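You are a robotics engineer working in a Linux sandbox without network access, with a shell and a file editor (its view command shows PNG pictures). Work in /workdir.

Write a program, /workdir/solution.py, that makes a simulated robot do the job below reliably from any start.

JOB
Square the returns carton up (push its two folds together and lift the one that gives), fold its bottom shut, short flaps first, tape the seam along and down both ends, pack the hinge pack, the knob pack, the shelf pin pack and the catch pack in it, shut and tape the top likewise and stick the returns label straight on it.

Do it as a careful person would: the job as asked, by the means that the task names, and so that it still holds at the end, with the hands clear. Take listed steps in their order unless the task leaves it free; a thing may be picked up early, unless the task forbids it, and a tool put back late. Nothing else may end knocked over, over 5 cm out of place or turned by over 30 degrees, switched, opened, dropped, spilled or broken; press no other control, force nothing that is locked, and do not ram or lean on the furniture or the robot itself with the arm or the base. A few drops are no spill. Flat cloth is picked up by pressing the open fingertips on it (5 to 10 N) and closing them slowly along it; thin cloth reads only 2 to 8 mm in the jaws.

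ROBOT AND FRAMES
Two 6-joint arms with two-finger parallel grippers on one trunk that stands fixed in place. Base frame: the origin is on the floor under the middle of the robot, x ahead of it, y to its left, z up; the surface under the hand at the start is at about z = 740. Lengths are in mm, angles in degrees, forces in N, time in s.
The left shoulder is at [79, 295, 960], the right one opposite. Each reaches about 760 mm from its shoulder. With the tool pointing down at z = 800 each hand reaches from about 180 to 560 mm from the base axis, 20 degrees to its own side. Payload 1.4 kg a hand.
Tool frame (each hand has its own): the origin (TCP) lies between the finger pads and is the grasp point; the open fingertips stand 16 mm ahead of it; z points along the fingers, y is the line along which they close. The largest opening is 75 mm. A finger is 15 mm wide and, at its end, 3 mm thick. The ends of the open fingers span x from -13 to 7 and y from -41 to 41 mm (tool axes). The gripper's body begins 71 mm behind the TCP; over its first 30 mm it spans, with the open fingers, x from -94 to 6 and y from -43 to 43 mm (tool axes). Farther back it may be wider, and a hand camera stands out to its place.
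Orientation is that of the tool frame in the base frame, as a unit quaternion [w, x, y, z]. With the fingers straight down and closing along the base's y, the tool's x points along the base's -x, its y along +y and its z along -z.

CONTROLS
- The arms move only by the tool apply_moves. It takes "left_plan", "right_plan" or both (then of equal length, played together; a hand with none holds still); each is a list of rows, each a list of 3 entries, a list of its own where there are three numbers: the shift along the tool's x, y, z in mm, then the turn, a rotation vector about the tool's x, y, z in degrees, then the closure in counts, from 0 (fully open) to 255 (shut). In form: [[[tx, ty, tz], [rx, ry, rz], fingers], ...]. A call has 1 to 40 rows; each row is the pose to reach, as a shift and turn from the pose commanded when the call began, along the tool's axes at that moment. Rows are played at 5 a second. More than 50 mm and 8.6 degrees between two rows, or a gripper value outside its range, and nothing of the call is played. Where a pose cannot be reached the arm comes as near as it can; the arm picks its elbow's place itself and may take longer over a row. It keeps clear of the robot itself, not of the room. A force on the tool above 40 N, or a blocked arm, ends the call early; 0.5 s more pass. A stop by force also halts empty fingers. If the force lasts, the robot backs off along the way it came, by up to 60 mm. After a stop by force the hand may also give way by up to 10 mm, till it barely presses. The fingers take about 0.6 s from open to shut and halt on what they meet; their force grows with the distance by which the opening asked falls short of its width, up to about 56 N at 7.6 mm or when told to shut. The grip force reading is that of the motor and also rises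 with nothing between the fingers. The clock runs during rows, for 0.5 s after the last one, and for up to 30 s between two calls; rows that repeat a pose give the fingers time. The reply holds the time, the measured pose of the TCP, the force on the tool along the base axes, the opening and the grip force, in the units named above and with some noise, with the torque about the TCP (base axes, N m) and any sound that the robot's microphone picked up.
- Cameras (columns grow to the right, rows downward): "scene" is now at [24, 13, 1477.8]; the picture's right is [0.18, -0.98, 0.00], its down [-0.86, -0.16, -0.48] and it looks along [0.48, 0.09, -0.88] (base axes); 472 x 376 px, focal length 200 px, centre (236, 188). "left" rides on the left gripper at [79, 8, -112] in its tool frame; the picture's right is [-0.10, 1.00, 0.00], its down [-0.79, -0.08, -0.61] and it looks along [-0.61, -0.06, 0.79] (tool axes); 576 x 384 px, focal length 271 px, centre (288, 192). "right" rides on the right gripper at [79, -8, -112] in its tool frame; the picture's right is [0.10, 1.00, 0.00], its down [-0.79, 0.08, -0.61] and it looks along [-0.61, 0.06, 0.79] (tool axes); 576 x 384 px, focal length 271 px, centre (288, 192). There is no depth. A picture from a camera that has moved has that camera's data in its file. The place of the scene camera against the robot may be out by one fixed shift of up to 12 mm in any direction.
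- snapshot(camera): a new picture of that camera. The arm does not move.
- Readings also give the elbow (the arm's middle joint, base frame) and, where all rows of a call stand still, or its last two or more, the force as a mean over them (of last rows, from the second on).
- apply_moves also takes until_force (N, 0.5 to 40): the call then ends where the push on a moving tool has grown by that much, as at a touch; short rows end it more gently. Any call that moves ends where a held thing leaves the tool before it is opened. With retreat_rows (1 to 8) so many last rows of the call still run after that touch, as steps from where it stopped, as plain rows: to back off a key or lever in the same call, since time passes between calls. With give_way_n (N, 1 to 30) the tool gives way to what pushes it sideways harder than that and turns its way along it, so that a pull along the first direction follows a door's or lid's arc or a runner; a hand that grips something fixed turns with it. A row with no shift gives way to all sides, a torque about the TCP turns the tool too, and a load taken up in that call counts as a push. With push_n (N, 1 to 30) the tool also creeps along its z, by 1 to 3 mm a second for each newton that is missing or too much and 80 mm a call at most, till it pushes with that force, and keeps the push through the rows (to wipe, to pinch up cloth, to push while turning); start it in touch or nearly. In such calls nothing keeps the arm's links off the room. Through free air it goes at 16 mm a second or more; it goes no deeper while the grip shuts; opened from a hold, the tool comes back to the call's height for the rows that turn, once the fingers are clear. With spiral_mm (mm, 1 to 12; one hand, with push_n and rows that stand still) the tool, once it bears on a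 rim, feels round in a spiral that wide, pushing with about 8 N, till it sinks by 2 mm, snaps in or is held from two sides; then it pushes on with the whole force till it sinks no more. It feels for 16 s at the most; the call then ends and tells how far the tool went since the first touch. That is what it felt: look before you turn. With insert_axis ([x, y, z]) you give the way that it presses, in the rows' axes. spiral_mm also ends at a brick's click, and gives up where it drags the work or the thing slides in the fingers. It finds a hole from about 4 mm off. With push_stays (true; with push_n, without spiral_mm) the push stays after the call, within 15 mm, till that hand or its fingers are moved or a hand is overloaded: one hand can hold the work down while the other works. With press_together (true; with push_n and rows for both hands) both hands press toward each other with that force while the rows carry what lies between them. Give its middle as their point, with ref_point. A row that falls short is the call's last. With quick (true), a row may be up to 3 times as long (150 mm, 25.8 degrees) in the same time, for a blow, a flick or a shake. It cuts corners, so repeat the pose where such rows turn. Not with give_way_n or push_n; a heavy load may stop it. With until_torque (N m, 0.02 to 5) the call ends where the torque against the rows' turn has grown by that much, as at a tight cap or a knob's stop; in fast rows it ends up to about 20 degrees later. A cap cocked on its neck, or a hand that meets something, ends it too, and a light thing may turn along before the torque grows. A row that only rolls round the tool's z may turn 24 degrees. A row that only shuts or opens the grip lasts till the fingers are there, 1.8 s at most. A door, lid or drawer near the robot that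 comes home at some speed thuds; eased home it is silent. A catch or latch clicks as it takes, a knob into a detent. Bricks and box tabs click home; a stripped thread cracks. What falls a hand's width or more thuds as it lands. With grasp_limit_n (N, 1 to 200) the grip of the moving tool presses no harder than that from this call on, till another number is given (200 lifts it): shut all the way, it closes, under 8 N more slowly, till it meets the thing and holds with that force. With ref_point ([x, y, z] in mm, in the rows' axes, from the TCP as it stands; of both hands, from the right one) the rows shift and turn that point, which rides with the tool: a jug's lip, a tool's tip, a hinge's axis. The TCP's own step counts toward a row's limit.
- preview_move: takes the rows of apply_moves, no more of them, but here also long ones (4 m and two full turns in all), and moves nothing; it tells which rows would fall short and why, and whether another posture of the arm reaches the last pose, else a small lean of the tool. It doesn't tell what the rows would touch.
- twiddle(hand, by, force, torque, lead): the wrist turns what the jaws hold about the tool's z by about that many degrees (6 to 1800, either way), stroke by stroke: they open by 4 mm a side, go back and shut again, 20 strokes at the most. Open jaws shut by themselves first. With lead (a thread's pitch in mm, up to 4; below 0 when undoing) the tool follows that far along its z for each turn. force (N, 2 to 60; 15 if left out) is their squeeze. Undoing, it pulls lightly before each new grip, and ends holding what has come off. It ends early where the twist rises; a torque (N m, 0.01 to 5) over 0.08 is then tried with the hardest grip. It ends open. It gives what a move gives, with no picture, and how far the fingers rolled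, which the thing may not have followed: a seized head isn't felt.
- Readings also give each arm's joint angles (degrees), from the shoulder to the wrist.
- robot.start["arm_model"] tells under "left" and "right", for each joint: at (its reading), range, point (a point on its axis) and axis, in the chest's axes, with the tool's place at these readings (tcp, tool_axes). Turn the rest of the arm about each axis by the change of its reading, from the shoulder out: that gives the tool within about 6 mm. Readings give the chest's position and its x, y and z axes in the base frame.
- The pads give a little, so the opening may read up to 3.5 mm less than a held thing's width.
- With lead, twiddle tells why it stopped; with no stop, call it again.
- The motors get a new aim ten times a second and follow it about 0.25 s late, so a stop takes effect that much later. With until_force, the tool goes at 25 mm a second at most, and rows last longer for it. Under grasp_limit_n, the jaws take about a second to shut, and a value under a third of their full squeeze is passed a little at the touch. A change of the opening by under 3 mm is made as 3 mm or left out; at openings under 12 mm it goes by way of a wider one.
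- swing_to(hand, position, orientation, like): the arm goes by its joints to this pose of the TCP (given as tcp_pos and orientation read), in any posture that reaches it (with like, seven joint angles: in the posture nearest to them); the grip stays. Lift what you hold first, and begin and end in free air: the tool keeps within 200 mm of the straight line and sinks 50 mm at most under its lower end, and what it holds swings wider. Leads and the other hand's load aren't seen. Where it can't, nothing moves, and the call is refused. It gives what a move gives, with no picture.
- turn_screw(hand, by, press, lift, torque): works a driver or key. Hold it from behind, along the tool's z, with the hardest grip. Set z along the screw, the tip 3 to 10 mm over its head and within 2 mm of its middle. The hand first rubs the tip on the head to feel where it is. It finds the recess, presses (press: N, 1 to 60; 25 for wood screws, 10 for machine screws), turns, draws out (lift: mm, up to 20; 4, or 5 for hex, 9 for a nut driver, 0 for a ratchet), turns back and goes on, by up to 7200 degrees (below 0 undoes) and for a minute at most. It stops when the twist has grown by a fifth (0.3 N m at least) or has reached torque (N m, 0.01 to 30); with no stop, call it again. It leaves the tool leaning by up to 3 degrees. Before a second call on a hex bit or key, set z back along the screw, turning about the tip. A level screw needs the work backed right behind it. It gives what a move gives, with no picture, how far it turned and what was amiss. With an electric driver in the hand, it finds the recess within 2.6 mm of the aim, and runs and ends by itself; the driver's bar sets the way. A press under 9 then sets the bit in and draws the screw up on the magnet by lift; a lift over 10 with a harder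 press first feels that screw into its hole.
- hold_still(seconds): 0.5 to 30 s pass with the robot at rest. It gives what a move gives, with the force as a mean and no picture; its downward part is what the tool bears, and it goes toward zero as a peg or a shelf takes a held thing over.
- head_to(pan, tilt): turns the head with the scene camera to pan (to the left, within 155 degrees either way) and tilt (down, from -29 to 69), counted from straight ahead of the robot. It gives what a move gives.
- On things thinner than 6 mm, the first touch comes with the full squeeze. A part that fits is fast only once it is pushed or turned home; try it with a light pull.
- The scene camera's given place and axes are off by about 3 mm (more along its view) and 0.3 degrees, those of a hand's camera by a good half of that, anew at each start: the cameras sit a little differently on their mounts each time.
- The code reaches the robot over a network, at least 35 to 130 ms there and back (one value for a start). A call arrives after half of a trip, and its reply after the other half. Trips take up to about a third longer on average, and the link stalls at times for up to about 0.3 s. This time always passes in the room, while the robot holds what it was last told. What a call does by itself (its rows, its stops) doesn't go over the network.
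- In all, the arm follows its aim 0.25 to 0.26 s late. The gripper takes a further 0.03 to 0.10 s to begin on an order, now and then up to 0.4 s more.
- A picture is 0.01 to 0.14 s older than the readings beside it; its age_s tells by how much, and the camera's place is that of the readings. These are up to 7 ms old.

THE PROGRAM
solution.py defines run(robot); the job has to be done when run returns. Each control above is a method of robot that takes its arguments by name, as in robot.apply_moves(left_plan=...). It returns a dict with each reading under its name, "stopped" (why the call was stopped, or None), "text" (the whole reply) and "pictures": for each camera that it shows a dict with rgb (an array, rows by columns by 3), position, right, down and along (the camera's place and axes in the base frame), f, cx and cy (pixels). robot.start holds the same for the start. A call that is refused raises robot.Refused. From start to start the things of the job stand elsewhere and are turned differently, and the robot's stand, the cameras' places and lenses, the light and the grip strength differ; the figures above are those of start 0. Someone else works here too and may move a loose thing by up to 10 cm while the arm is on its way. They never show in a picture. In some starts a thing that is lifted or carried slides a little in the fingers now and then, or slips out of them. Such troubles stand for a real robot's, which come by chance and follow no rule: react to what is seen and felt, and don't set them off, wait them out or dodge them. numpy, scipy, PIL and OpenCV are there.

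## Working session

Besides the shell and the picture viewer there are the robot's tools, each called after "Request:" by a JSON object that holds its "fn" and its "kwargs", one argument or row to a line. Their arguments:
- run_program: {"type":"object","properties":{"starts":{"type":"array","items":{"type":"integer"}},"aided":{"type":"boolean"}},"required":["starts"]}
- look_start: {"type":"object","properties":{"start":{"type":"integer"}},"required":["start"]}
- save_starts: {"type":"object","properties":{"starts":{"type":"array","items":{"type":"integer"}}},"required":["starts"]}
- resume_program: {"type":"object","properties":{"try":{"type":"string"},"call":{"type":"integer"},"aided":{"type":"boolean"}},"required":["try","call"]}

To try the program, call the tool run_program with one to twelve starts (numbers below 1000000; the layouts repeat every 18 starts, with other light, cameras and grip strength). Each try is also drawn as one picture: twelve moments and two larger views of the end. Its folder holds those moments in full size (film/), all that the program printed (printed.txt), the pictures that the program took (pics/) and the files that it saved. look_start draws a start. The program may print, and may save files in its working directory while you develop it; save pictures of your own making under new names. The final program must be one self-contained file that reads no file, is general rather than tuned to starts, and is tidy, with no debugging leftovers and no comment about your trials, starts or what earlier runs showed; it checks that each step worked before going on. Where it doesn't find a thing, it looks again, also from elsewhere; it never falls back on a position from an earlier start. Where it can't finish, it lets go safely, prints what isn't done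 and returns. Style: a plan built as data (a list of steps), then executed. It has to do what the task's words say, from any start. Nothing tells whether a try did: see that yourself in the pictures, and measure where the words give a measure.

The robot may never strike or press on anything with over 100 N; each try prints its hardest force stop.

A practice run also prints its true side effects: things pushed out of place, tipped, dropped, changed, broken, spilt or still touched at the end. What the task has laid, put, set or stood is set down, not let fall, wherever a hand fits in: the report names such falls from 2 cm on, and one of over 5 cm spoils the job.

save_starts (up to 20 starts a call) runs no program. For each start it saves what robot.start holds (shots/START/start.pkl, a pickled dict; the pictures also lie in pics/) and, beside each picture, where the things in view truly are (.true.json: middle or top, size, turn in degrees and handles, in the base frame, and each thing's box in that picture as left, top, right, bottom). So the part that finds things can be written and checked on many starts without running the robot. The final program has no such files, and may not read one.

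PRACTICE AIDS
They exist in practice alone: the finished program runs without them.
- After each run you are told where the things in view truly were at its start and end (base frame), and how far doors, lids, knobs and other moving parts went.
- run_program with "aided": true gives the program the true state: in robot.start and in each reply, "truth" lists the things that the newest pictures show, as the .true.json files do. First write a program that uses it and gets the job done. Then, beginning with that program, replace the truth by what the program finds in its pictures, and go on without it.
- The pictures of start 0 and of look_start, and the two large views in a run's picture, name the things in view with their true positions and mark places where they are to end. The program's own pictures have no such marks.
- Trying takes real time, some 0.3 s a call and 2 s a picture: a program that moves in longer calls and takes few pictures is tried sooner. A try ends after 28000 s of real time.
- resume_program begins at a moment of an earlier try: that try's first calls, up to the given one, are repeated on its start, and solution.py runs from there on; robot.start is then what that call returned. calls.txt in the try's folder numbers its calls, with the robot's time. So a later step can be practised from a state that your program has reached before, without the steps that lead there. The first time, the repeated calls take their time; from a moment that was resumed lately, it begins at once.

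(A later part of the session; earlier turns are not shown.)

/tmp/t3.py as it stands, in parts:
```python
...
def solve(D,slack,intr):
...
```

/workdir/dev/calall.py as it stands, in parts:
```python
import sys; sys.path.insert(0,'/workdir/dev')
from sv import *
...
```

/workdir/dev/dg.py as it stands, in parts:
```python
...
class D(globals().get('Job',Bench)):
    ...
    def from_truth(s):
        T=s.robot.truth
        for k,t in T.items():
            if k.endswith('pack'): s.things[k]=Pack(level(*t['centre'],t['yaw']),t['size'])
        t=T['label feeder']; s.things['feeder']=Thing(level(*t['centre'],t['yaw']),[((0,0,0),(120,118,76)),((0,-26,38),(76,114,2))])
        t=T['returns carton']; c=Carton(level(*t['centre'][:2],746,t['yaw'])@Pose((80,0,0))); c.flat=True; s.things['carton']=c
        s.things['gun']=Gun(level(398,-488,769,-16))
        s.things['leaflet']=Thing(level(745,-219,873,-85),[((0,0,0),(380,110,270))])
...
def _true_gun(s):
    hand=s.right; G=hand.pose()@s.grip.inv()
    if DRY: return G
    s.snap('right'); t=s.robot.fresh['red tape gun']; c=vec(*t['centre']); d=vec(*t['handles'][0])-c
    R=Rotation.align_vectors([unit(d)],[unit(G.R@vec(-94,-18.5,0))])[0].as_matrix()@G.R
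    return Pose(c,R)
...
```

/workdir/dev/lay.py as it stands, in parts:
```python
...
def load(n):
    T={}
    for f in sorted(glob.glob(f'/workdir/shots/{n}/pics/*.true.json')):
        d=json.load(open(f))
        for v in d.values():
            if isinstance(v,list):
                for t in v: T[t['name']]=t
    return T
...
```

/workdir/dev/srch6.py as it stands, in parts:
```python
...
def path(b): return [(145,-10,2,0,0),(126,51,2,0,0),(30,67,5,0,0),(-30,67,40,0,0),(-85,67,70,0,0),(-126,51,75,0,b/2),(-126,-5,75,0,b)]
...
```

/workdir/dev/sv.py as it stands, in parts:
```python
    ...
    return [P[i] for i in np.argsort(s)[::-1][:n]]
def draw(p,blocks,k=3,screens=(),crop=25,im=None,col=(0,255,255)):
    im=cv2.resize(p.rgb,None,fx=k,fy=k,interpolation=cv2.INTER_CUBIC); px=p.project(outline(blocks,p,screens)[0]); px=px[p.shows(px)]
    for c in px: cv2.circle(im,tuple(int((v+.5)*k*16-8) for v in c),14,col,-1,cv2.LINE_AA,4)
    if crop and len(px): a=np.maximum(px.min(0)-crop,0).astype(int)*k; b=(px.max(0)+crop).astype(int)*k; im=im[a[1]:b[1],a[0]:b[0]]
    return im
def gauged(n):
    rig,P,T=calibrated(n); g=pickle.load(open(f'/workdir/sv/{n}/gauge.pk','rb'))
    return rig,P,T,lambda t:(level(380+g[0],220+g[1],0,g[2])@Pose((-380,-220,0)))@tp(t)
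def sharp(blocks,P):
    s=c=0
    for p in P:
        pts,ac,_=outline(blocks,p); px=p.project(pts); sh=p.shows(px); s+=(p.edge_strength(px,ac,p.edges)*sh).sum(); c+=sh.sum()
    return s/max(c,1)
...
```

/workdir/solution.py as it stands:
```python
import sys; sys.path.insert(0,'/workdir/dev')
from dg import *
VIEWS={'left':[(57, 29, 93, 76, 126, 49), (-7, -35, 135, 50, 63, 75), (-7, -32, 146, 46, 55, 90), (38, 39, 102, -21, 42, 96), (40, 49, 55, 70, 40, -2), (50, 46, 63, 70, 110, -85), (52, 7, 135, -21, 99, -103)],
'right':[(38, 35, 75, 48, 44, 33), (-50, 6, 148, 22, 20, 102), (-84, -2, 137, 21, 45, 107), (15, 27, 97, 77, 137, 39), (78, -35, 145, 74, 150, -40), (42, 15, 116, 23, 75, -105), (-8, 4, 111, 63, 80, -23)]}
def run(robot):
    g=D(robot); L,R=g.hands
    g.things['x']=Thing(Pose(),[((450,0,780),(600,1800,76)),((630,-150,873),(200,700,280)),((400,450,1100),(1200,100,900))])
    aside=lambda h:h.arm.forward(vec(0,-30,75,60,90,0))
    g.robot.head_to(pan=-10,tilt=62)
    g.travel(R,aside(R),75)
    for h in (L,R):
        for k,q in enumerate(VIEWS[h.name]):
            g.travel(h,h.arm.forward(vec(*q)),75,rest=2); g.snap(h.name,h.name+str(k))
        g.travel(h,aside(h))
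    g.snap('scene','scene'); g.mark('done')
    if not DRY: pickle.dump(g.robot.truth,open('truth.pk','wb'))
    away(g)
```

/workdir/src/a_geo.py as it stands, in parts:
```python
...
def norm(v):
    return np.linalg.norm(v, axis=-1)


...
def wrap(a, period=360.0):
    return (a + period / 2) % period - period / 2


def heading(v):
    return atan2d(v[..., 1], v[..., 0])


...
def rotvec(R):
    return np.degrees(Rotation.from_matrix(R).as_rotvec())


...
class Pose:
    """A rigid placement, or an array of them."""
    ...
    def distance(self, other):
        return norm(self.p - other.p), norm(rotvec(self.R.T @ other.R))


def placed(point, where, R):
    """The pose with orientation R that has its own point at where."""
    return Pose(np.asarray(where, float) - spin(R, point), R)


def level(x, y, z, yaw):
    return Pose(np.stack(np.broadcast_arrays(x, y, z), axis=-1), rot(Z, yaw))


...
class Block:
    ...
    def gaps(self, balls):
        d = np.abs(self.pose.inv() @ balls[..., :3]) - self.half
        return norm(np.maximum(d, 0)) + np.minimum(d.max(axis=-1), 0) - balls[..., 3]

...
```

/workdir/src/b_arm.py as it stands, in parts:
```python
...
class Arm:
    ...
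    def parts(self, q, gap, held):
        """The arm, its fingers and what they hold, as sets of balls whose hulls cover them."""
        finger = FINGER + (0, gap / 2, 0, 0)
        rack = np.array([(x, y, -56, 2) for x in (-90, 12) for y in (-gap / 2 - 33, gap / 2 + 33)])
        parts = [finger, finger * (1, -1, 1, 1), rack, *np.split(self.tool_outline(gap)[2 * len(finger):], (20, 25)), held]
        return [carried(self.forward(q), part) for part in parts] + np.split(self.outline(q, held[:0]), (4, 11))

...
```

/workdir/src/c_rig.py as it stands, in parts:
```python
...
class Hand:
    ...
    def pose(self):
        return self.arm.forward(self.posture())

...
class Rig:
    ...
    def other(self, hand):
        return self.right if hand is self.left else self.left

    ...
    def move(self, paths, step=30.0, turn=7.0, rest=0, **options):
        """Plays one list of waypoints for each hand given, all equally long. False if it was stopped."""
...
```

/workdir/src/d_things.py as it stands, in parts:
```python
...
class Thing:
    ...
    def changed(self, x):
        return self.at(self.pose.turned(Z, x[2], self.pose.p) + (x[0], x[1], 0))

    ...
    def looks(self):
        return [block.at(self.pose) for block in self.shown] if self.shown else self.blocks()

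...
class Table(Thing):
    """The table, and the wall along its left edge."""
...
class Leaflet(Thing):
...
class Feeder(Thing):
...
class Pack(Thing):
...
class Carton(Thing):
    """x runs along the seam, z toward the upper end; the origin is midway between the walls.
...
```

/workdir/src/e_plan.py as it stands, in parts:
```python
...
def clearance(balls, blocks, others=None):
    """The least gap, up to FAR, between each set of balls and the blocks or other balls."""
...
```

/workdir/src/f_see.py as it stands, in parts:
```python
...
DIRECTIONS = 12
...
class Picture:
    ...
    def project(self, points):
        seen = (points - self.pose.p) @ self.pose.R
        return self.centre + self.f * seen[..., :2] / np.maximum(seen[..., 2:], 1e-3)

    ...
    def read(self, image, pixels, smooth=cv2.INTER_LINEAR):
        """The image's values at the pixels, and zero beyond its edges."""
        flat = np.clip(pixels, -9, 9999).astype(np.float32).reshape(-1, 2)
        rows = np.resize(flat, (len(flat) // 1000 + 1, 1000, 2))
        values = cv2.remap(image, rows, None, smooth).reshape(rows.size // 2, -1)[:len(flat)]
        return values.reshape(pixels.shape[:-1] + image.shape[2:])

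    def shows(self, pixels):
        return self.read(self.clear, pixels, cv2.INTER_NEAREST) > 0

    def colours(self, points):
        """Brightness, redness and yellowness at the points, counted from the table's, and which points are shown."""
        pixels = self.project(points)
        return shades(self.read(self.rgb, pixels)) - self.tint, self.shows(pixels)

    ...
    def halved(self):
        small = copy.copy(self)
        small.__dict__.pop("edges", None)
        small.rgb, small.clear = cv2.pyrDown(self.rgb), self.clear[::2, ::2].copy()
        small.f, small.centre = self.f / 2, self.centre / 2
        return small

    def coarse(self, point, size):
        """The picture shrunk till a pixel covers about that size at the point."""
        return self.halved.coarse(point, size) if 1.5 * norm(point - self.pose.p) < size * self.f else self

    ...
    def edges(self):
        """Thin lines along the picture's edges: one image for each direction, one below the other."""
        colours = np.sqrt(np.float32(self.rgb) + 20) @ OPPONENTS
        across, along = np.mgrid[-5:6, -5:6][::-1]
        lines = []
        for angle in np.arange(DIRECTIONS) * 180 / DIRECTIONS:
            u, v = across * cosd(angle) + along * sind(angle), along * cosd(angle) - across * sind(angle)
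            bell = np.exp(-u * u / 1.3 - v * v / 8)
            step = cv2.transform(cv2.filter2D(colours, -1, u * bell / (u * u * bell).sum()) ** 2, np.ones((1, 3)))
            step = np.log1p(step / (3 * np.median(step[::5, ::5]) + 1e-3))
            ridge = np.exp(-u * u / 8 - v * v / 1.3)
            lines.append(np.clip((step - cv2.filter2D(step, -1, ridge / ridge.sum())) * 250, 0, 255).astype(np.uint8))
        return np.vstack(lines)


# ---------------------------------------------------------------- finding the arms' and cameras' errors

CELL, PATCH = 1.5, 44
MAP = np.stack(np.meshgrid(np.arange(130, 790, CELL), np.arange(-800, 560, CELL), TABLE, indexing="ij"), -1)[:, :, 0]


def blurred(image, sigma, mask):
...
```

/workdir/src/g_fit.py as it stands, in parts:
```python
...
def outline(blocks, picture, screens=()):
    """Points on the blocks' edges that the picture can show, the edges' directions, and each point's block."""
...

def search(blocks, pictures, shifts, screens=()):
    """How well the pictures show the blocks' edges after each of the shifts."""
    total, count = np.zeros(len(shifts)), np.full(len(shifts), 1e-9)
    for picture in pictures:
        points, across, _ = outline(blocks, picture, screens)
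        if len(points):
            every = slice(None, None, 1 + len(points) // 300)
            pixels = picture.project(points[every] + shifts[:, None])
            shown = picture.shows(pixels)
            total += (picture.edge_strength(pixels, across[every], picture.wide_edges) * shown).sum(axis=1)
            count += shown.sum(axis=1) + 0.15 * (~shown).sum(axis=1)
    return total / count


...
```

View /workdir/v/a.png

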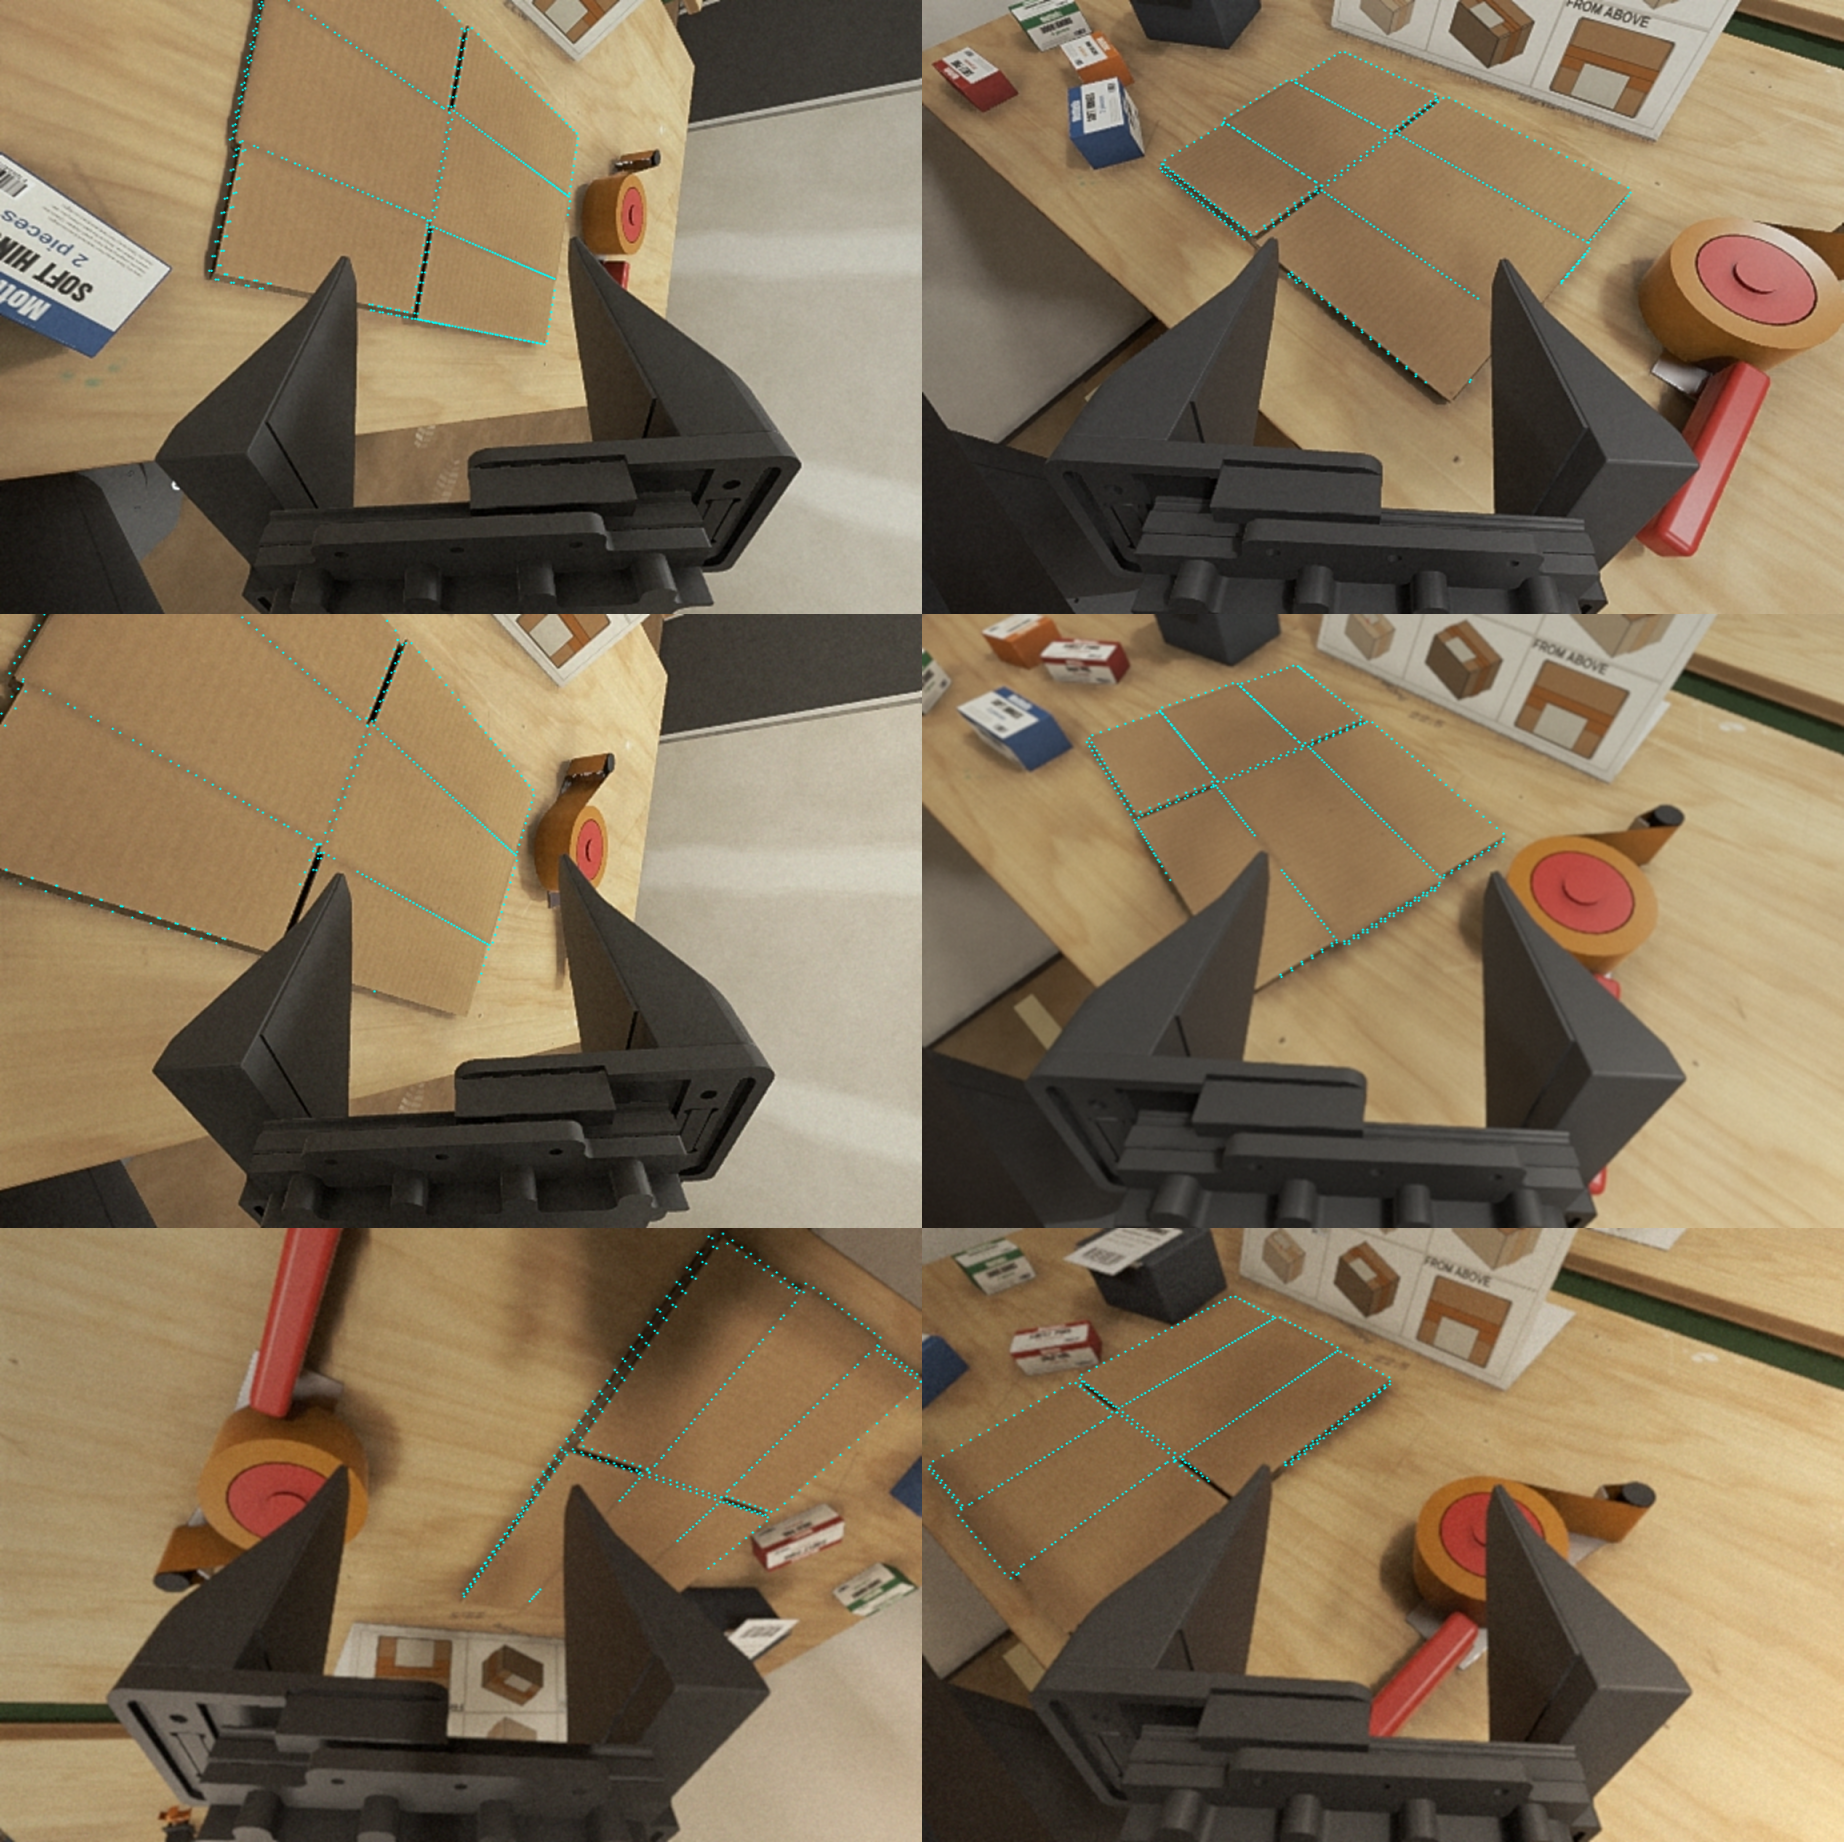

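```bash
cd /workdir; python3 - <<'E'
s=open('/workdir/src/g_fit.py').read()
a=s.index("def search(")
s=s[:a]+'''def layers(across):
    """Which of a picture's edge images holds the edges that are square to each direction."""
    return np.round(heading(across) * DIRECTIONS / 180).astype(int) % DIRECTIONS


def search(blocks, picture, shifts, screens):
    """How much better than chance the picture shows the blocks' edges after each of the shifts along y and x."""
    points, across, _ = outline(blocks, picture, screens)
    every = slice(None, None, 1 + len(points) // 150)
    lens = np.array([picture.f * X, picture.f * Y, Z]) + np.outer((*picture.centre, 0), Z)
    step, total = shifts[1] - shifts[0], np.zeros((len(shifts),) * 2, np.float32)
    for point, layer in zip(points[every], layers(across[every])):
        mapping = lens @ picture.pose.R.T @ np.column_stack([X * step, Y * step, point + shifts[0] * (X + Y) - picture.pose.p])
        total += cv2.warpPerspective(picture.wide_edges[layer], mapping, total.shape, flags=cv2.WARP_INVERSE_MAP)
    return total / (127 * (len(points[every]) + 10))


def refine(shape, spread, pictures, screens=(), widths=(5, 3, 1.5)):
    """Finds the numbers x, which are zero to within spread, with which the blocks shape(x) lie on the pictures' edges.

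    Returns them, the share of the edges that is seen where it should be, and how well each number is fixed."""
    spread = np.array(spread, float)
    x, offsets = 0 * spread, np.linspace(-3, 3, 37)
    for width in widths:
        blocks = shape(x)
        moves = [[b.pose @ a.pose.inv() for a, b in zip(blocks, shape(x + 0.1 * step))] for step in np.eye(len(x))]
        moves = Pose([[move.p for move in row] for row in moves], [[move.R for move in row] for row in moves])
        slopes, strengths = [], []
        for picture in pictures:
            picture = picture.coarse(blocks[0].pose.p, width / 2)
            points, across, owners = outline(blocks, picture, screens)
            pixels = picture.project(points)
            size = np.hypot(0.6, width * picture.f / norm(points - picture.pose.p))[:, None]
            probes = pixels[:, None] + across[:, None] * (size * offsets)[..., None]
            shown = picture.shows(probes)
            strength = picture.read(picture.edges, probes + np.outer(layers(across), (0, len(picture.rgb)))[:, None])
            slope = ((picture.project(moves[:, owners] @ points) - pixels) * across).sum(axis=-1).T / 0.1
            slopes.append((slope / size)[shown[:, 12:25].all(axis=1)])
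            strengths.append(((strength / 255) ** 2 * shown * size)[shown[:, 12:25].all(axis=1)])
        slopes, strengths = np.vstack(slopes), np.vstack(strengths)
        change = 0 * x
        for _ in range(12):
            votes = strengths * np.exp(-0.5 * (offsets - (slopes @ change)[:, None]) ** 2)
            votes /= votes.sum(axis=1, keepdims=True) + 1
            firmness = 0.3 * slopes.T * votes.sum(axis=1) @ slopes + np.diag(spread ** -2.0)
            change = np.linalg.solve(firmness, 0.3 * slopes.T @ votes @ offsets - x / spread ** 2)
        x = x + change
    return x, votes.sum() / (len(votes) + 5), np.sqrt(np.diag(np.linalg.inv(firmness)))


def likeness(picture, points, colour):
    """How nearly the picture shows the colour at each point, and which points it shows."""
    found, shown = picture.colours(points)
    return np.exp(-(((found - colour) / (0.7, 0.16, 0.16)) ** 2).sum(axis=-1)) * shown, shown


def spots_of(thing, pictures, table, others, count):
    """The places on the table, clear of the other blocks, that show most of the thing's colour."""
    places = MAP[::4, ::4] + Z * ((thing.pose @ thing.mark)[2] - TABLE)
    found, shown = np.sum([likeness(picture, places, thing.colour) for picture in pictures], axis=0)
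    balls = np.concatenate([places, 0 * places[..., :1]], axis=-1)
    free = (clearance(balls[..., None, :], others) > 10) & (table.gaps(balls * (1, 1, 0, 0) + (0, 0, TABLE, 0)) < 1)
    score = cv2.GaussianBlur(found / (shown + 0.5) * free, (0, 0), min(12, norm(thing.parts[0].half) / 16)) * free
    peaks = score * (score == ndimage.maximum_filter(score, 13))
    return places.reshape(-1, 3)[np.argsort(-peaks, axis=None)[:count]]


def best_views(thing, pictures, count):
    points = np.vstack([block.balls(50)[:, :3] for block in thing.looks()])
    return sorted(pictures, key=lambda p: -p.shows(p.project(points)).mean() ** 2 * np.sqrt(
        p.f / max(300, norm(p.pose.p - thing.pose.p))))[:count]


def fit(thing, pictures, screens, spread=(8, 8, 6)):
    """The thing moved onto the edges near it, and how surely the pictures show it there."""
    x, share, _ = refine(lambda x: thing.changed(x).looks(), spread, pictures, screens)
    thing = thing.changed(x)
    if thing.colour:
        points = thing.balls(12)[:, :3]
        found, shown = np.sum([likeness(picture, points, thing.colour) for picture in pictures], axis=(0, 2))
        share *= min(1, 0.3 + found / (shown + 1) / 0.1)
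    return thing, share


def hunt(thing, pictures, screens, spots, reach, turn=180, views=3):
    """Looks for the thing with its mark within reach of one of the spots, turned by up to that much."""
    size = max(norm(block.pose.p - thing.pose @ thing.mark) + norm(block.half) for block in thing.looks())
    step, turn = (3.0, 5.0)[size > 150], min(turn, thing.period / 2)
    shifts, options = np.arange(-reach, reach + 1, step), []
    for spot in spots:
        mark = vec(*spot[:2], (thing.pose @ thing.mark)[2])
        chosen = [picture.coarse(mark, step) for picture in
                  best_views(thing.at(placed(thing.mark, mark, thing.pose.R)), pictures, views)]
        for angle in np.linspace(-turn, turn, 1 + 2 * math.ceil(math.radians(turn) * size / (2.5 * step))):
            twin = thing.at(placed(thing.mark, mark, rot(Z, angle) @ thing.pose.R))
            score = sum(search(twin.looks(), picture, shifts, screens) for picture in chosen)
            row, column = np.unravel_index(score.argmax(), score.shape)
            options.append((score.max(), twin.at(twin.pose + (shifts[column], shifts[row], 0))))
    tried = []
    for _, twin in sorted(options, key=lambda option: -option[0]):
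        if len(tried) < 2 + len(spots) and all(max(twin.pose.distance(other.pose)) > 15 for other in tried):
            tried.append(twin)
    return max((fit(twin, best_views(twin, pictures, 2 * views), screens) for twin in tried), key=lambda option: option[1])
'''
open('/workdir/src/g_fit.py','w').write(s)
s=open('/workdir/src/f_see.py').read()
s=s.replace('''        return np.vstack(lines)

''','''        return np.vstack(lines)

    @functools.cached_property
    def wide_edges(self):
        """The same lines widened, counted from their mean, and zero where the robot is."""
        wide = cv2.GaussianBlur(cv2.dilate(self.edges, np.ones((2, 2))), (0, 0), 0.8).reshape(DIRECTIONS, *self.clear.shape)
        return ((wide - np.float32(wide.mean())) * self.clear / 2).astype(np.int8)

''')
s=s.replace('''        small.__dict__.pop("edges", None)
''','''        vars(small).pop("edges", None), vars(small).pop("wide_edges", None)
''')
open('/workdir/src/f_see.py','w').write(s)
E
sed -i 's/return ((wide - np.float32(wide.mean())) \* self.clear \/ 2).astype(np.int8)/return ((wide - np.float32(wide.mean())) * self.clear \/ 2).astype(np.int16)/' src/f_see.py
cat >> dev/sv.py <<'E'
PACKS={"hinge pack":((85,52,40),(-0.6,-0.41,-0.52)),"knob pack":((70,50,38),(-0.6,-0.55,0.0)),"shelf pin pack":((80,45,30),(-0.6,0.6,-0.16)),"catch pack":((65,50,35),(-0.5,0.39,0.27))}
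def tinted(rig,P):
    tab=MAP[40:300:6,120:780:6]
    for c in rig.tints: rig.tints[c][:]=np.median(np.vstack([col[sh] for p in P if p.camera==c for col,sh in [p.colours(tab)]]),axis=0)
E
cat > /tmp/t.py <<'E'
import sys; sys.path.insert(0,'/workdir/dev')
from sv import *
for n in map(int,sys.argv[1:]):
    rig,P,T,G=gauged(n); tinted(rig,P); t0=time.time(); out=[]; S=P[-1:]
    def rep(k,th,sh,ref=None):
        global t0
        e='' if ref is None else '%.0f/%.0f'%(norm((th.pose.p-ref.p)[:2]),wrap(th.pose.yaw-ref.yaw,th.period))
        out.append(f'{k[:5]} {sh:.2f} {e} {time.time()-t0:.0f}s'); t0=time.time()
    table,sh=hunt(Table(Pose(Z*TABLE)),S,[],[(575,-190)],200,2); rep('table',table,sh); out.append(str(table.pose.p[:2].round())+'%.1f'%table.pose.yaw)
    c,sh=hunt(Carton(Pose(Z*746.5,rot(X,90)),88),S,[],[(420,-180)],220); F=G(T['returns carton']); rep('carton',c,sh,F@Pose((80,0,0)))
    known=c.blocks()
    for k,th in [('carton leaflet',Leaflet(level(0,0,873,-90))),('label feeder',Feeder(Pose(Z*777))),('red tape gun',Gun(Pose(Z*769)))]+[(k,Pack(*v)) for k,v in PACKS.items()]:
        lf='leaf' in k
        sp=spots_of(th,S if lf else P,table.looks()[0],known,1 if lf else 3)
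        th,sh=hunt(th,S if lf else P,known if k.endswith('pack') and 0 else [],sp,120 if lf else 36,30 if lf else 180); rep(k.split()[-1] if not k.endswith('pack') else k,th,sh,G(T[k]) if k in T else None); known+=th.blocks()
    print(n,' | '.join(out),flush=True)
E
python3 /tmp/t.py 0 4 10
```

```text
Traceback (most recent call last):
  File "/tmp/t.py", line 9, in <module>
    table,sh=hunt(Table(Pose(Z*TABLE)),S,[],[(575,-190)],200,2); rep('table',table,sh); out.append(str(table.pose.p[:2].round())+'%.1f'%table.pose.yaw)
             ~~~~^^^^^^^^^^^^^^^^^^^^^^^^^^^^^^^^^^^^^^^^^^^^^^
  File "/workdir/src/g_fit.py", line 136, in hunt
    step, turn = (3.0, 5.0)[size > 150], min(turn, thing.period / 2)
                 ~~~~~~~~~~^^^^^^^^^^^^
TypeError: tuple indices must be integers or slices, not numpy.bool
```

```bash
cd /workdir; sed -i 's/step, turn = (3.0, 5.0)\[size > 150\], /step, turn = 3.0 if size < 150 else 5.0, /' src/g_fit.py; python3 /tmp/t.py 0 4 10
```

```text
0 table 0.81  0s | [ 540. -148.]0.0 | carto 0.73 2/-0 2s | leafl 0.85 1/-0 0s | feede 0.85 1/0 5s | gun 0.82 3/-0 4s | hinge 0.85 0/0 1s | knob  0.88 1/-0 1s | shelf 0.86 0/0 1s | catch 0.71 1/1 1s
4 table 0.82  0s | [ 632. -204.]-0.3 | carto 0.73 2/0 3s | leafl 0.87 3/-0 0s | feede 0.86 1/0 5s | gun 0.84 2/-1 4s | hinge 0.88 0/0 1s | knob  0.87 1/0 1s | shelf 0.85 1/-1 1s | catch 0.85 1/-0 1s
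10 table 0.82  0s | [ 502. -100.]-0.0 | carto 0.77 3/0 3s | leafl 0.34 617/-4 0s | feede 0.86 1/-0 5s | gun 0.83 2/-0 5s | hinge 0.85 1/0 1s | knob  0.82 1/-1 1s | shelf 0.87 1/-0 1s | catch 0.84 1/0 1s
```

```bash
cd /workdir; sed -i 's/known,1 if lf else 3)/known,3)/' /tmp/t.py; (python3 /tmp/t.py 0 1 2 3 4 5 6 7 8 > /tmp/o1 & python3 /tmp/t.py 9 10 11 12 13 14 15 16 17 > /tmp/o2; wait); cat /tmp/o1 /tmp/o2 | sed 's/ [0-9]*s / /g'
```

```text
0 table 0.81  | [ 540. -148.]0.0 | carto 0.73 2/-0 | leafl 0.85 1/-0 | feede 0.85 1/0 | gun 0.82 3/-0 | hinge 0.85 0/0 | knob  0.88 1/-0 | shelf 0.86 0/0 | catch 0.71 1/1 1s
1 table 0.81  | [ 495. -248.]0.1 | carto 0.69 3/-1 | leafl 0.81 4/0 | feede 0.86 1/0 | gun 0.80 3/0 | hinge 0.50 0/1 | knob  0.87 1/-0 | shelf 0.83 0/0 | catch 0.89 0/0 1s
2 table 0.78  | [ 537. -197.]0.3 | carto 0.78 5/0 | leafl 0.80 4/1 | feede 0.87 1/-0 | gun 0.83 4/0 | hinge 0.89 0/1 | knob  0.87 1/0 | shelf 0.87 1/0 | catch 0.84 1/-0 1s
3 table 0.57  | [ 627. -254.]0.0 | carto 0.76 3/0 | leafl 0.60 61/-23 | feede 0.86 2/0 | gun 0.83 1/-0 | hinge 0.84 1/1 | knob  0.87 1/-0 | shelf 0.86 1/-0 | catch 0.86 1/-0 1s
4 table 0.82  | [ 632. -204.]-0.3 | carto 0.73 2/0 | leafl 0.87 3/-0 | feede 0.86 1/0 | gun 0.84 2/-1 | hinge 0.88 0/0 | knob  0.87 1/0 | shelf 0.85 1/-1 | catch 0.85 1/-0 1s
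5 table 0.81  | [ 547. -153.]-0.0 | carto 0.75 1/-0 | leafl 0.85 2/-0 | feede 0.86 1/-0 | gun 0.82 2/0 | hinge 0.88 0/-0 | knob  0.85 0/0 | shelf 0.85 1/1 | catch 0.89 0/0 1s
6 table 0.81  | [ 634. -202.]-0.2 | carto 0.76 3/0 | leafl 0.84  | feede 0.88 3/0 | gun 0.83 4/-0 | hinge 0.89 0/0 | knob  0.87 0/-0 | shelf 0.87 1/-0 | catch 0.87 1/0 1s
7 table 0.78  | [ 543. -250.]-0.0 | carto 0.74 2/1 | leafl 0.84 1/0 | feede 0.87 1/-0 | gun 0.82 2/0 | hinge 0.87 0/-0 | knob  0.84 1/-0 | shelf 0.85 0/1 | catch 0.87 1/-1 1s
8 table 0.81  | [588. -95.]-0.1 | carto 0.62 1/1 | leafl 0.84 3/-0 | feede 0.86 1/0 | gun 0.82 3/0 | hinge 0.88 0/1 | knob  0.85 1/0 | shelf 0.67 0/1 | catch 0.85 0/-1 1s
9 table 0.82  | [ 536. -202.]-0.2 | carto 0.73 3/-0 | leafl 0.83 2/-0 | feede 0.87 1/-0 | gun 0.83 3/0 | hinge 0.88 1/0 | knob  0.86 0/-0 | shelf 0.86 1/-0 | catch 0.88 0/0 1s
10 table 0.82  | [ 502. -100.]-0.0 | carto 0.77 3/0 | leafl 0.83 1/0 | feede 0.86 1/-0 | gun 0.83 2/-0 | hinge 0.85 1/0 | knob  0.82 1/-1 | shelf 0.87 1/-0 | catch 0.84 1/0 1s
11 table 0.81  | [546. -99.]-0.1 | carto 0.74 2/0 | leafl 0.85 2/-1 | feede 0.60 36/-0 | gun 0.83 1/0 | hinge 0.87 1/0 | knob  0.79 0/-1 | shelf 0.89 1/-0 | catch 0.86 1/-0 1s
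12 table 0.56  | [ 624. -101.]0.1 | carto 0.79 3/0 | leafl 0.80 3/1 | feede 0.87 1/1 | gun 0.83 4/0 | hinge 0.83 1/0 | knob  0.86 1/0 | shelf 0.89 1/0 | catch 0.84 0/-0 1s
13 table 0.55  | [ 631. -101.]-0.1 | carto 0.78 1/-1 | leafl 0.86  | feede 0.65 38/0 | gun 0.82 4/-0 | hinge 0.86 1/-0 | knob  0.84 1/-0 | shelf 0.86 0/0 | catch 0.81 1/1 1s
14 table 0.77  | [583. -96.]-0.2 | carto 0.79 3/0 | leafl 0.79 6/1 | feede 0.63 37/0 | gun 0.84 4/0 | hinge 0.88 0/-0 | knob  0.85 2/1 | shelf 0.82 0/0 | catch 0.84 1/0 1s
15 table 0.83  | [ 584. -201.]-0.1 | carto 0.78 3/-0 | leafl 0.83 3/-0 | feede 0.87 1/0 | gun 0.83 3/0 | hinge 0.87 1/-0 | knob  0.89 1/0 | shelf 0.83 1/-1 | catch 0.88 0/1 0s
16 table 0.82  | [ 540. -253.]-0.1 | carto 0.77 4/0 | leafl 0.84 3/1 | feede 0.87 2/-0 | gun 0.83 5/-0 | hinge 0.85 2/0 | knob  0.86 1/0 | shelf 0.84 0/-1 | catch 0.85 1/-0 1s
17 table 0.82  | [ 546. -205.]-0.5 | carto 0.73 5/-0 | leafl 0.82 4/-1 | feede 0.82 2/-0 | gun 0.83 4/-0 | hinge 0.89 0/-1 | knob  0.86 1/0 | shelf 0.87 1/-1 | catch 0.56 1/0 1s
```

```bash
cd /workdir; cat > /tmp/t2.py <<'E'
import sys; sys.path.insert(0,'/workdir/dev')
from sv import *
from collections import defaultdict
acc=defaultdict(list)
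for n in range(18):
    rig,P,T,G=gauged(n); tinted(rig,P)
    F=G(T['returns carton']); c=Carton(Pose(F@vec(80,0,0)*(1,1,0)+Z*746.5,F.R@rot(X,90)),88)
    for k,th in (('carton',c),('gun',Gun(G(T['red tape gun']))),('feeder',Feeder(G(T['label feeder'])))):
        t2,sh=fit(th,best_views(th,P,6),[]); d=th.pose.inv()@t2.pose; acc[k].append([*d.p,*rotvec(d.R),sh])
    for k,v in PACKS.items():
        th=Pack(*v).at(G(T[k])); pts=th.balls(12)[:,:3]; V=best_views(th,P,6)
        acc[k].append([100*f/(s+1) for k2,(_,col) in PACKS.items() for f,s in [np.sum([likeness(p,pts,col) for p in V],axis=(0,2))]])
for k,v in acc.items(): print(k,np.mean(v,0),np.std(v,0),np.min(v,0),np.max(v,0))
E
python3 /tmp/t2.py
```

```text
Traceback (most recent call last):
  File "/tmp/t2.py", line 9, in <module>
    t2,sh=fit(th,best_views(th,P,6),[]); d=th.pose.inv()@t2.pose; acc[k].append([*d.p,*rotvec(d.R),sh])
                 ~~~~~~~~~~^^^^^^^^
  File "/workdir/dev/sv.py", line 35, in best_views
    s=[p.shows(p.project(pts)).mean()*p.f/norm(p.pose.p-pts.mean(0))*(p.pose.p[2]-pts.mean(0)[2])/norm(p.pose.p-pts.mean(0)) *(p.shows(p.project(pts)).mean()>.85) for p in P]
                                                                                                                                                                            ^
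TypeError: 'Carton' object is not iterable
```

```bash
cd /workdir; python3 - <<'E'
s=open('dev/sv.py').read()
a=s.index("def best_views"); b=s.index("def draw(")
s=s[:a]+s[b:]
s=s.replace("s+=(p.edge_strength(px,ac,p.edges)*sh).sum()","s+=(p.read(p.edges,px+np.outer(layers(ac),(0,len(p.rgb))))/255*sh).sum()")
open('dev/sv.py','w').write(s)
E
python3 /tmp/t2.py
```

```text
carton [-0.03  0.   -0.65  0.   -0.04 -0.    0.72] [0.52 0.   1.53 0.   0.3  0.   0.03] [-1.02  0.   -3.97  0.   -0.46 -0.    0.66] [1.   0.   3.44 0.   0.76 0.   0.77]
gun [1.22 1.81 0.   0.   0.   0.03 0.83] [2.13 0.94 0.   0.   0.   0.33 0.01] [-3.9   0.58  0.    0.    0.   -0.7   0.8 ] [4.54 3.61 0.   0.   0.   0.73 0.84]
feeder [-0.43  0.8   0.    0.    0.    0.13  0.86] [0.69 0.56 0.   0.   0.   0.32 0.01] [-1.82 -0.04  0.    0.    0.   -0.48  0.85] [0.91 2.1  0.   0.   0.   0.82 0.88]
hinge pack [17.75  0.04  0.    0.  ] [8.99 0.1  0.   0.01] [3.63 0.   0.   0.  ] [46.77  0.46  0.    0.05]
knob pack [ 0.09 19.03  0.    0.01] [0.02 9.55 0.   0.03] [0.05 7.27 0.   0.  ] [ 0.13 36.4   0.    0.12]
shelf pin pack [ 0.06  0.01 15.07  0.12] [0.02 0.   6.44 0.07] [0.02 0.   4.94 0.02] [ 0.11  0.01 28.9   0.26]
catch pack [ 0.1   0.01  0.03 18.97] [ 0.17  0.01  0.05 10.21] [0.01 0.   0.   5.17] [ 0.73  0.05  0.17 38.25]
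```

```bash
cd /workdir; cat > /tmp/t2.py <<'E'
import sys; sys.path.insert(0,'/workdir/dev')
import lay,pickle,numpy as np
for n in range(18):
    A=lay.load(n); B=pickle.load(open(f'sv/{n}/truth.pk','rb'))
    for k in A:
        if k in B and 'size' in A[k] and 'centre' in A[k]:
            d=np.subtract(B[k]['centre'],A[k]['centre'])
            if abs(d).max()>2: print(n,k,d,B[k]['yaw']-A[k]['yaw'])
E
python3 /tmp/t2.py; ls runs | tail -22 | tr '\n' ' '; ls runs/083*; tail -30 runs/083*/calls.txt | cut -c1-200 | tail -5
```

```text
080_start16 080_start3 081_start16 081_start3 082_start0 082_start1 082_start10 082_start16 082_start2 082_start3 082_start4 082_start5 082_start6 082_start7 082_start8 082_start9 083_start11 083_start12 083_start13 083_start14 083_start15 083_start17 runs/083_start11:
cal.pk
calls.txt
film
film.png
free.pk
gauge.pk
left0.pkl
left0.png
left1.pkl
left1.png
left2.pkl
left2.png
left3.pkl
left3.png
left4.pkl
left4.png
left5.pkl
left5.png
left6.pkl
left6.png
log.txt
pics
printed.txt
right0.pkl
right0.png
right1.pkl
right1.png
right2.pkl
right2.png
right3.pkl
right3.png
right4.pkl
right4.png
right5.pkl
right5.png
right6.pkl
right6.png
scene.pkl
scene.png
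solution.py
states.pk
truth.pk

runs/083_start12:
cal.pk
calls.txt
film
film.png
free.pk
gauge.pk
left0.pkl
left0.png
left1.pkl
left1.png
left2.pkl
left2.png
left3.pkl
left3.png
left4.pkl
left4.png
left5.pkl
left5.png
left6.pkl
left6.png
log.txt
pics
printed.txt
right0.pkl
right0.png
right1.pkl
right1.png
right2.pkl
right2.png
right3.pkl
right3.png
right4.pkl
right4.png
right5.pkl
right5.png
right6.pkl
right6.png
scene.pkl
scene.png
solution.py
states.pk
truth.pk

runs/083_start13:
cal.pk
calls.txt
film
film.png
free.pk
gauge.pk
left0.pkl
left0.png
left1.pkl
left1.png
left2.pkl
left2.png
left3.pkl
left3.png
left4.pkl
left4.png
left5.pkl
left5.png
left6.pkl
left6.png
log.txt
pics
printed.txt
right0.pkl
right0.png
right1.pkl
right1.png
right2.pkl
right2.png
right3.pkl
right3.png
right4.pkl
right4.png
right5.pkl
right5.png
right6.pkl
right6.png
scene.pkl
scene.png
solution.py
states.pk
truth.pk

runs/083_start14:
cal.pk
calls.txt
film
film.png
free.pk
gauge.pk
left0.pkl
left0.png
left1.pkl
left1.png
left2.pkl
left2.png
left3.pkl
left3.png
left4.pkl
left4.png
left5.pkl
left5.png
left6.pkl
left6.png
log.txt
pics
printed.txt
right0.pkl
right0.png
right1.pkl
right1.png
right2.pkl
right2.png
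right3.pkl
right3.png
right4.pkl
right4.png
right5.pkl
right5.png
right6.pkl
right6.png
scene.pkl
scene.png
solution.py
states.pk
truth.pk

runs/083_start15:
cal.pk
calls.txt
film
film.png
free.pk
gauge.pk
left0.pkl
left0.png
left1.pkl
left1.png
left2.pkl
left2.png
left3.pkl
left3.png
left4.pkl
left4.png
left5.pkl
left5.png
left6.pkl
left6.png
log.txt
pics
printed.txt
right0.pkl
right0.png
right1.pkl
right1.png
right2.pkl
right2.png
right3.pkl
right3.png
right4.pkl
right4.png
right5.pkl
right5.png
right6.pkl
right6.png
scene.pkl
scene.png
solution.py
states.pk
truth.pk

runs/083_start17:
cal.pk
calls.txt
film
film.png
free.pk
gauge.pk
left0.pkl
left0.png
left1.pkl
left1.png
left2.pkl
left2.png
left3.pkl
left3.png
left4.pkl
left4.png
left5.pkl
left5.png
left6.pkl
left6.png
log.txt
pics
printed.txt
right0.pkl
right0.png
right1.pkl
right1.png
right2.pkl
right2.png
right3.pkl
right3.png
right4.pkl
right4.png
right5.pkl
right5.png
right6.pkl
right6.png
scene.pkl
scene.png
solution.py
states.pk
truth.pktail: option used in invalid context -- 3
```

```bash
cd /workdir; for r in 053 065 071 072 076 077 079; do echo "--- $r"; cat runs/${r}_*/solution.py | grep -v '^import\|^from' | cut -c1-260; done; cat dev/park.py
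```

```text
--- 053
def run(robot):
    g=D(robot,5).resume(52,37)
    g.carton.pose=g.true_carton()
    g.stand_up(level(385,-125,874,-72)); g.watch('rel'); g.mark('stood')
    g.carton.pose=g.true_carton()
    g.fold_short(); g.mark('short')
    away(g)
--- 065
def run(robot):
    g=D(robot,5).resume(53,49); L,R=g.hands; c=g.carton
    c.pose=Pose((408,-113,824),rot(Z,-91)@rot(X,90)); c.pose=g.true_carton()
    g.travel(R,g.standby(R))
    g.stand_up(level(420,-122,874,-85),26); c.pose=g.true_carton(); g.mark('up')
    g.fold_short(); c.pose=g.true_carton(); g.mark('short')
    g.travel(L,g.standby(L))
    g.fold_long(); c.pose=g.true_carton(); g.mark('long')
    g.crease_long(); c.pose=g.true_carton(); g.mark('creased')
    g.travel(L,g.standby(L))
    g.take_gun(g.WORK_GRIP); g.mark('gun')
    g.tape(); g.mark('taped')
    c.pose=g.true_carton(); g.travel(R,g.gun_at(200,120,0)); inspect(g,'l0'); g.snap('scene','s0'); g.mark('seen'); away(g)
--- 071
def run(robot):
    g=D(robot,5).resume(69,162); L,R=g.hands; c=g.carton
    w=D.watch
    def watch(s,tag): w(s,tag); where(s)
    D.watch=watch
    left,right,self=L,R,g
    last = [(-106, 63, 85, 1, -8), (-121, 60, 85, 4, -4), (-126, 46, 85, 7, -1), (-126, -14, 85, 7, 0)]
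    pin = self.pin(self.swept((-80, 67, 84), *last)); print(c.pose.inv()@(pin@TIP),pin.R[:,2],L.arm.inverse(pin))
    self.travel(left, pin + Z * 25, 0)
    self.go(left, pin, Way(pin, push=-16 * Z, at=TIP), step=8, rest=1)
    self.watch("pinned"); g.mark('pinned')
    for st in last:
        self.roll(st, rest=1); where(g,st)
    self.watch("down"); g.mark('down')
    self.roll((-130, -14, 85, 0, 0))
    self.go(left, Way(pin), pin + Z * 25, step=12)
    self.travel(left, self.aside())
    self.roll((-140, -14, 55, 0, 0), (-175, 10, 40, 0, 0), (-175, 100, 30, 0, 0), step=15, turn=6)
    self.watch("cut"); g.mark('cut')
    c.pose=g.true_carton(); g.travel(R,g.gun_at(200,120,0)); inspect(g,'l0'); g.snap('scene','s0'); g.mark('seen'); away(g)
--- 072
def run(robot):
    g=D(robot,5).resume(71,187); L,R=g.hands; c=g.carton
    c.fold(0,90); c.fold(1,90)
    g.grip=g.WORK_GRIP; g.lay_gun(level(343,-651,769,22)); g.mark('laid'); c.pose=g.true_carton()
    def watch(s,tag):
        if DRY: return
        P=s.true_carton(); s.carton.pose,old=P,s.carton.pose
        print('   ##',s.robot.n,tag,'mid',I(P.p),'yaw %.0f'%P.yaw,'z',I(P.R[:,2]*100),'x',I(P.R[:,0]*100),'F',I(L.force),'|',I(R.force),'L',I(P.inv()@(L.pose()@TIP)),'R',I(P.inv()@(R.pose()@TIP)))
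    D.watch=watch
    g.quarter_turn(level(420,-170,824,-86)@Pose(R=rot(X,-90))); g.watch('lying'); g.mark('lying')
    g.quarter_turn(level(420,-160,795,-86)@Pose(R=rot(X,-180))); g.watch('over'); g.mark('over')
    away(g)
--- 076
def run(robot):
    g=D(robot,5); L,R=g.hands; g.from_truth()
    lab=g.things['feeder'].pose@Pose((0,-26,38))
    def watch(tag,name=None):
        if DRY: return
        g.snap('left',name and name+'l'); a=g.robot.fresh.get('returns label'); 
        if name: g.snap('right',name+'r'); a=a or g.robot.fresh.get('returns label')
        P=L.pose()
        print('   ##',g.robot.n,tag,'e',I(P.p-L.aim.pose.p),'F',I(L.force),'g %.1f/%.0f'%(L.gap,L.squeeze),a and (I(P.inv()@vec(*a['centre'])),{k:v for k,v in a.items() if k not in('name','box')}))
    tilt,slew,face=grid((15,20,25,30),range(-30,31,10),(1,-1))
    grips=placed(TIP,vec(0,-43,0),rot(Z,slew)@rot(X,-tilt)@axes(Y,face[:,None]*Z))
    st=Stage(lab@grips,tilt/10+slew**2/200,g.blocks('feeder'),30,shifts=[-40*lab.R[:,1],Z*60])
    _,(p,)=g.plan_grip([st],'take the label',[L])
    g.travel(R,g.viewpoint(R,lab@vec(0,-60,20),vec(.3,1,-.35),distances=(260,300)))
    g.travel(L,p-40*lab.R[:,1],30); watch('before','a')
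    g.go(L,p,step=8,rest=2); watch('at','b')
    g.go(L,Way(gap=0),rest=4); watch('shut','c'); g.mark('shut')
    g.go(L,p+Z*10-5*lab.R[:,1],step=4,rest=1); watch('up10','d')
    g.go(L,p+Z*35-20*lab.R[:,1],step=6,rest=1); watch('up35','e')
    g.go(L,p+Z*80-30*lab.R[:,1],step=8,rest=1); watch('up80','f'); g.mark('held')
    away(g)
--- 077
def run(robot):
    g=D(robot,5).resume(76,19); L,R=g.hands
    goal=level(410,-215,753,-160)
    def watch(tag,name=None):
        if DRY: return
        g.snap('left'); a=g.robot.fresh.get('returns label'); 
        g.snap('right',name); a=g.robot.fresh.get('returns label') or a
        P=L.pose()
        print('   ##',g.robot.n,tag,'e',I(P.p-L.aim.pose.p),'F',I(L.force),I(R.force),'g %.1f/%.0f'%(L.gap,L.squeeze),a and (I(goal.inv()@vec(*a['centre'])),{k:v for k,v in a.items() if k not in('name','box','size','centre')}))
    face=np.sign(L.pose().R[2,1])
    def hold(chord,tilt,back=0,up=0): return goal@placed(TIP,vec(0,57-99*cosd(chord)-back,99*sind(chord)+up),rot(X,-tilt)@axes(Y,face*Z))
    g.travel(R,g.standby(R))
    g.travel(L,hold(40,25,0,30)); 
    g.travel(R,g.viewpoint(R,goal@vec(0,0,10),vec(.8,.5,-.6),distances=(240,280)))
    watch('above','a')
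    for k,(c,t) in enumerate([(40,25),(25,27),(12,30),(4,30)]):
        g.go(L,hold(c,t),step=5,rest=2); watch(c,'bcde'[k])
    g.mark('down')
    g.go(L,Way(gap=8),rest=3); watch('open','f')
    g.go(L,hold(4,30,10,4),hold(4,30,25,10),step=4,rest=2); watch('back','g')
    g.go(L,hold(4,30,50,40),step=8,rest=2); watch('off','h'); g.mark('off')
    away(g)
--- 079
def run(robot):
    g=D(robot,5).resume(72,233); L,R=g.hands
    for k in SLOTS: t=g.things[k]; g.things[k]=Pack(t.pose,t.boxes[0][1])
    c=g.things['carton']=Carton(level(397,-155,795,-87)); c.fold(0,90,-1); c.fold(1,90,-1)
    w=D.watch; D.watch=lambda s,t:None
    g.carry(level(385,-230,795,-88),air=3); g.travel(R,g.standby(R));  g.travel(L,g.standby(L)); c.pose=g.true_carton(); g.mark('moved')
    for name in SLOTS:
        g.bring(name); g.travel(L,g.standby(L))
        if not DRY: g.snap('scene'); t=g.robot.fresh[name]; print(name,'planned',I(g.things[name].pose.p),round(g.things[name].pose.yaw),'is',t['centre'],t['yaw']); g.things[name].pose=level(*t['centre'],t['yaw'])
        g.stow(name); g.travel(R,g.standby(R)); c.pose=g.true_carton(); g.mark(name)
    for k in SLOTS: g.things.pop(k)
    D.watch=w
    g.carry(level(438,-122,795,-86),air=3); c.pose=g.true_carton(); g.watch('moved'); g.mark('moved')
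    g.travel(R,g.standby(R));  g.travel(L,g.standby(L))
    g.fold_short(134); c.pose=g.true_carton(); g.mark('short')
    g.travel(L,g.standby(L))
    g.fold_long(); c.pose=g.true_carton(); g.mark('long')
    g.crease_long(); c.pose=g.true_carton(); g.mark('creased')
    g.travel(L,g.standby(L))
    g.take_gun(g.WORK_GRIP); g.mark('gun')
    g.tape(); g.mark('taped')
    c.pose=g.true_carton(); g.lay_gun(level(343,-651,769,22)); g.travel(R,g.standby(R)); inspect(g,'l0'); g.mark('seen')
    g.stick_label(g.take_label()); inspect(g,'r0',1); g.travel(R,g.standby(R)); g.mark('label')
import os; os.environ['DRY']='1'
from dg import *
arm=Arm('right')
x,y,yaw=grid(range(260,560,10),range(-720,-400,10),range(-180,180,10))
P=level(x,y,769,yaw)
room=np.minimum(arm.inverse(P@Job.CARRY_GRIP)[1],arm.inverse(P@Job.WORK_GRIP)[1])
room=np.minimum(room,np.minimum(arm.inverse(P@Job.CARRY_GRIP+Z*70)[1],arm.inverse(P@Job.WORK_GRIP+Z*70)[1]))
b=carried(P,Gun(Pose()).balls(Pose()))
zone=Block(Pose((380,-370,840)),(180,300,140))
gap=zone.gaps(b).min(-1)
for edge in (-730,-700):
  for near in (240,280):
    roll=P@vec(36,0,0)
    ok=(roll[:,1]>edge+60)&(roll[:,0]>near+60)&(room>10)
    s=np.where(ok,np.minimum(gap,room*2),-99)
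    print(edge,near)
    for i in np.argsort(-s)[:4]: print('  ',x[i],y[i],yaw[i],'room %.0f gap %.0f'%(room[i],gap[i]))
    s=np.where(ok&(yaw<0),np.minimum(gap,room*2),-99)
    for i in np.argsort(-s)[:2]: print('  ',x[i],y[i],yaw[i],'room %.0f gap %.0f'%(room[i],gap[i]))
```

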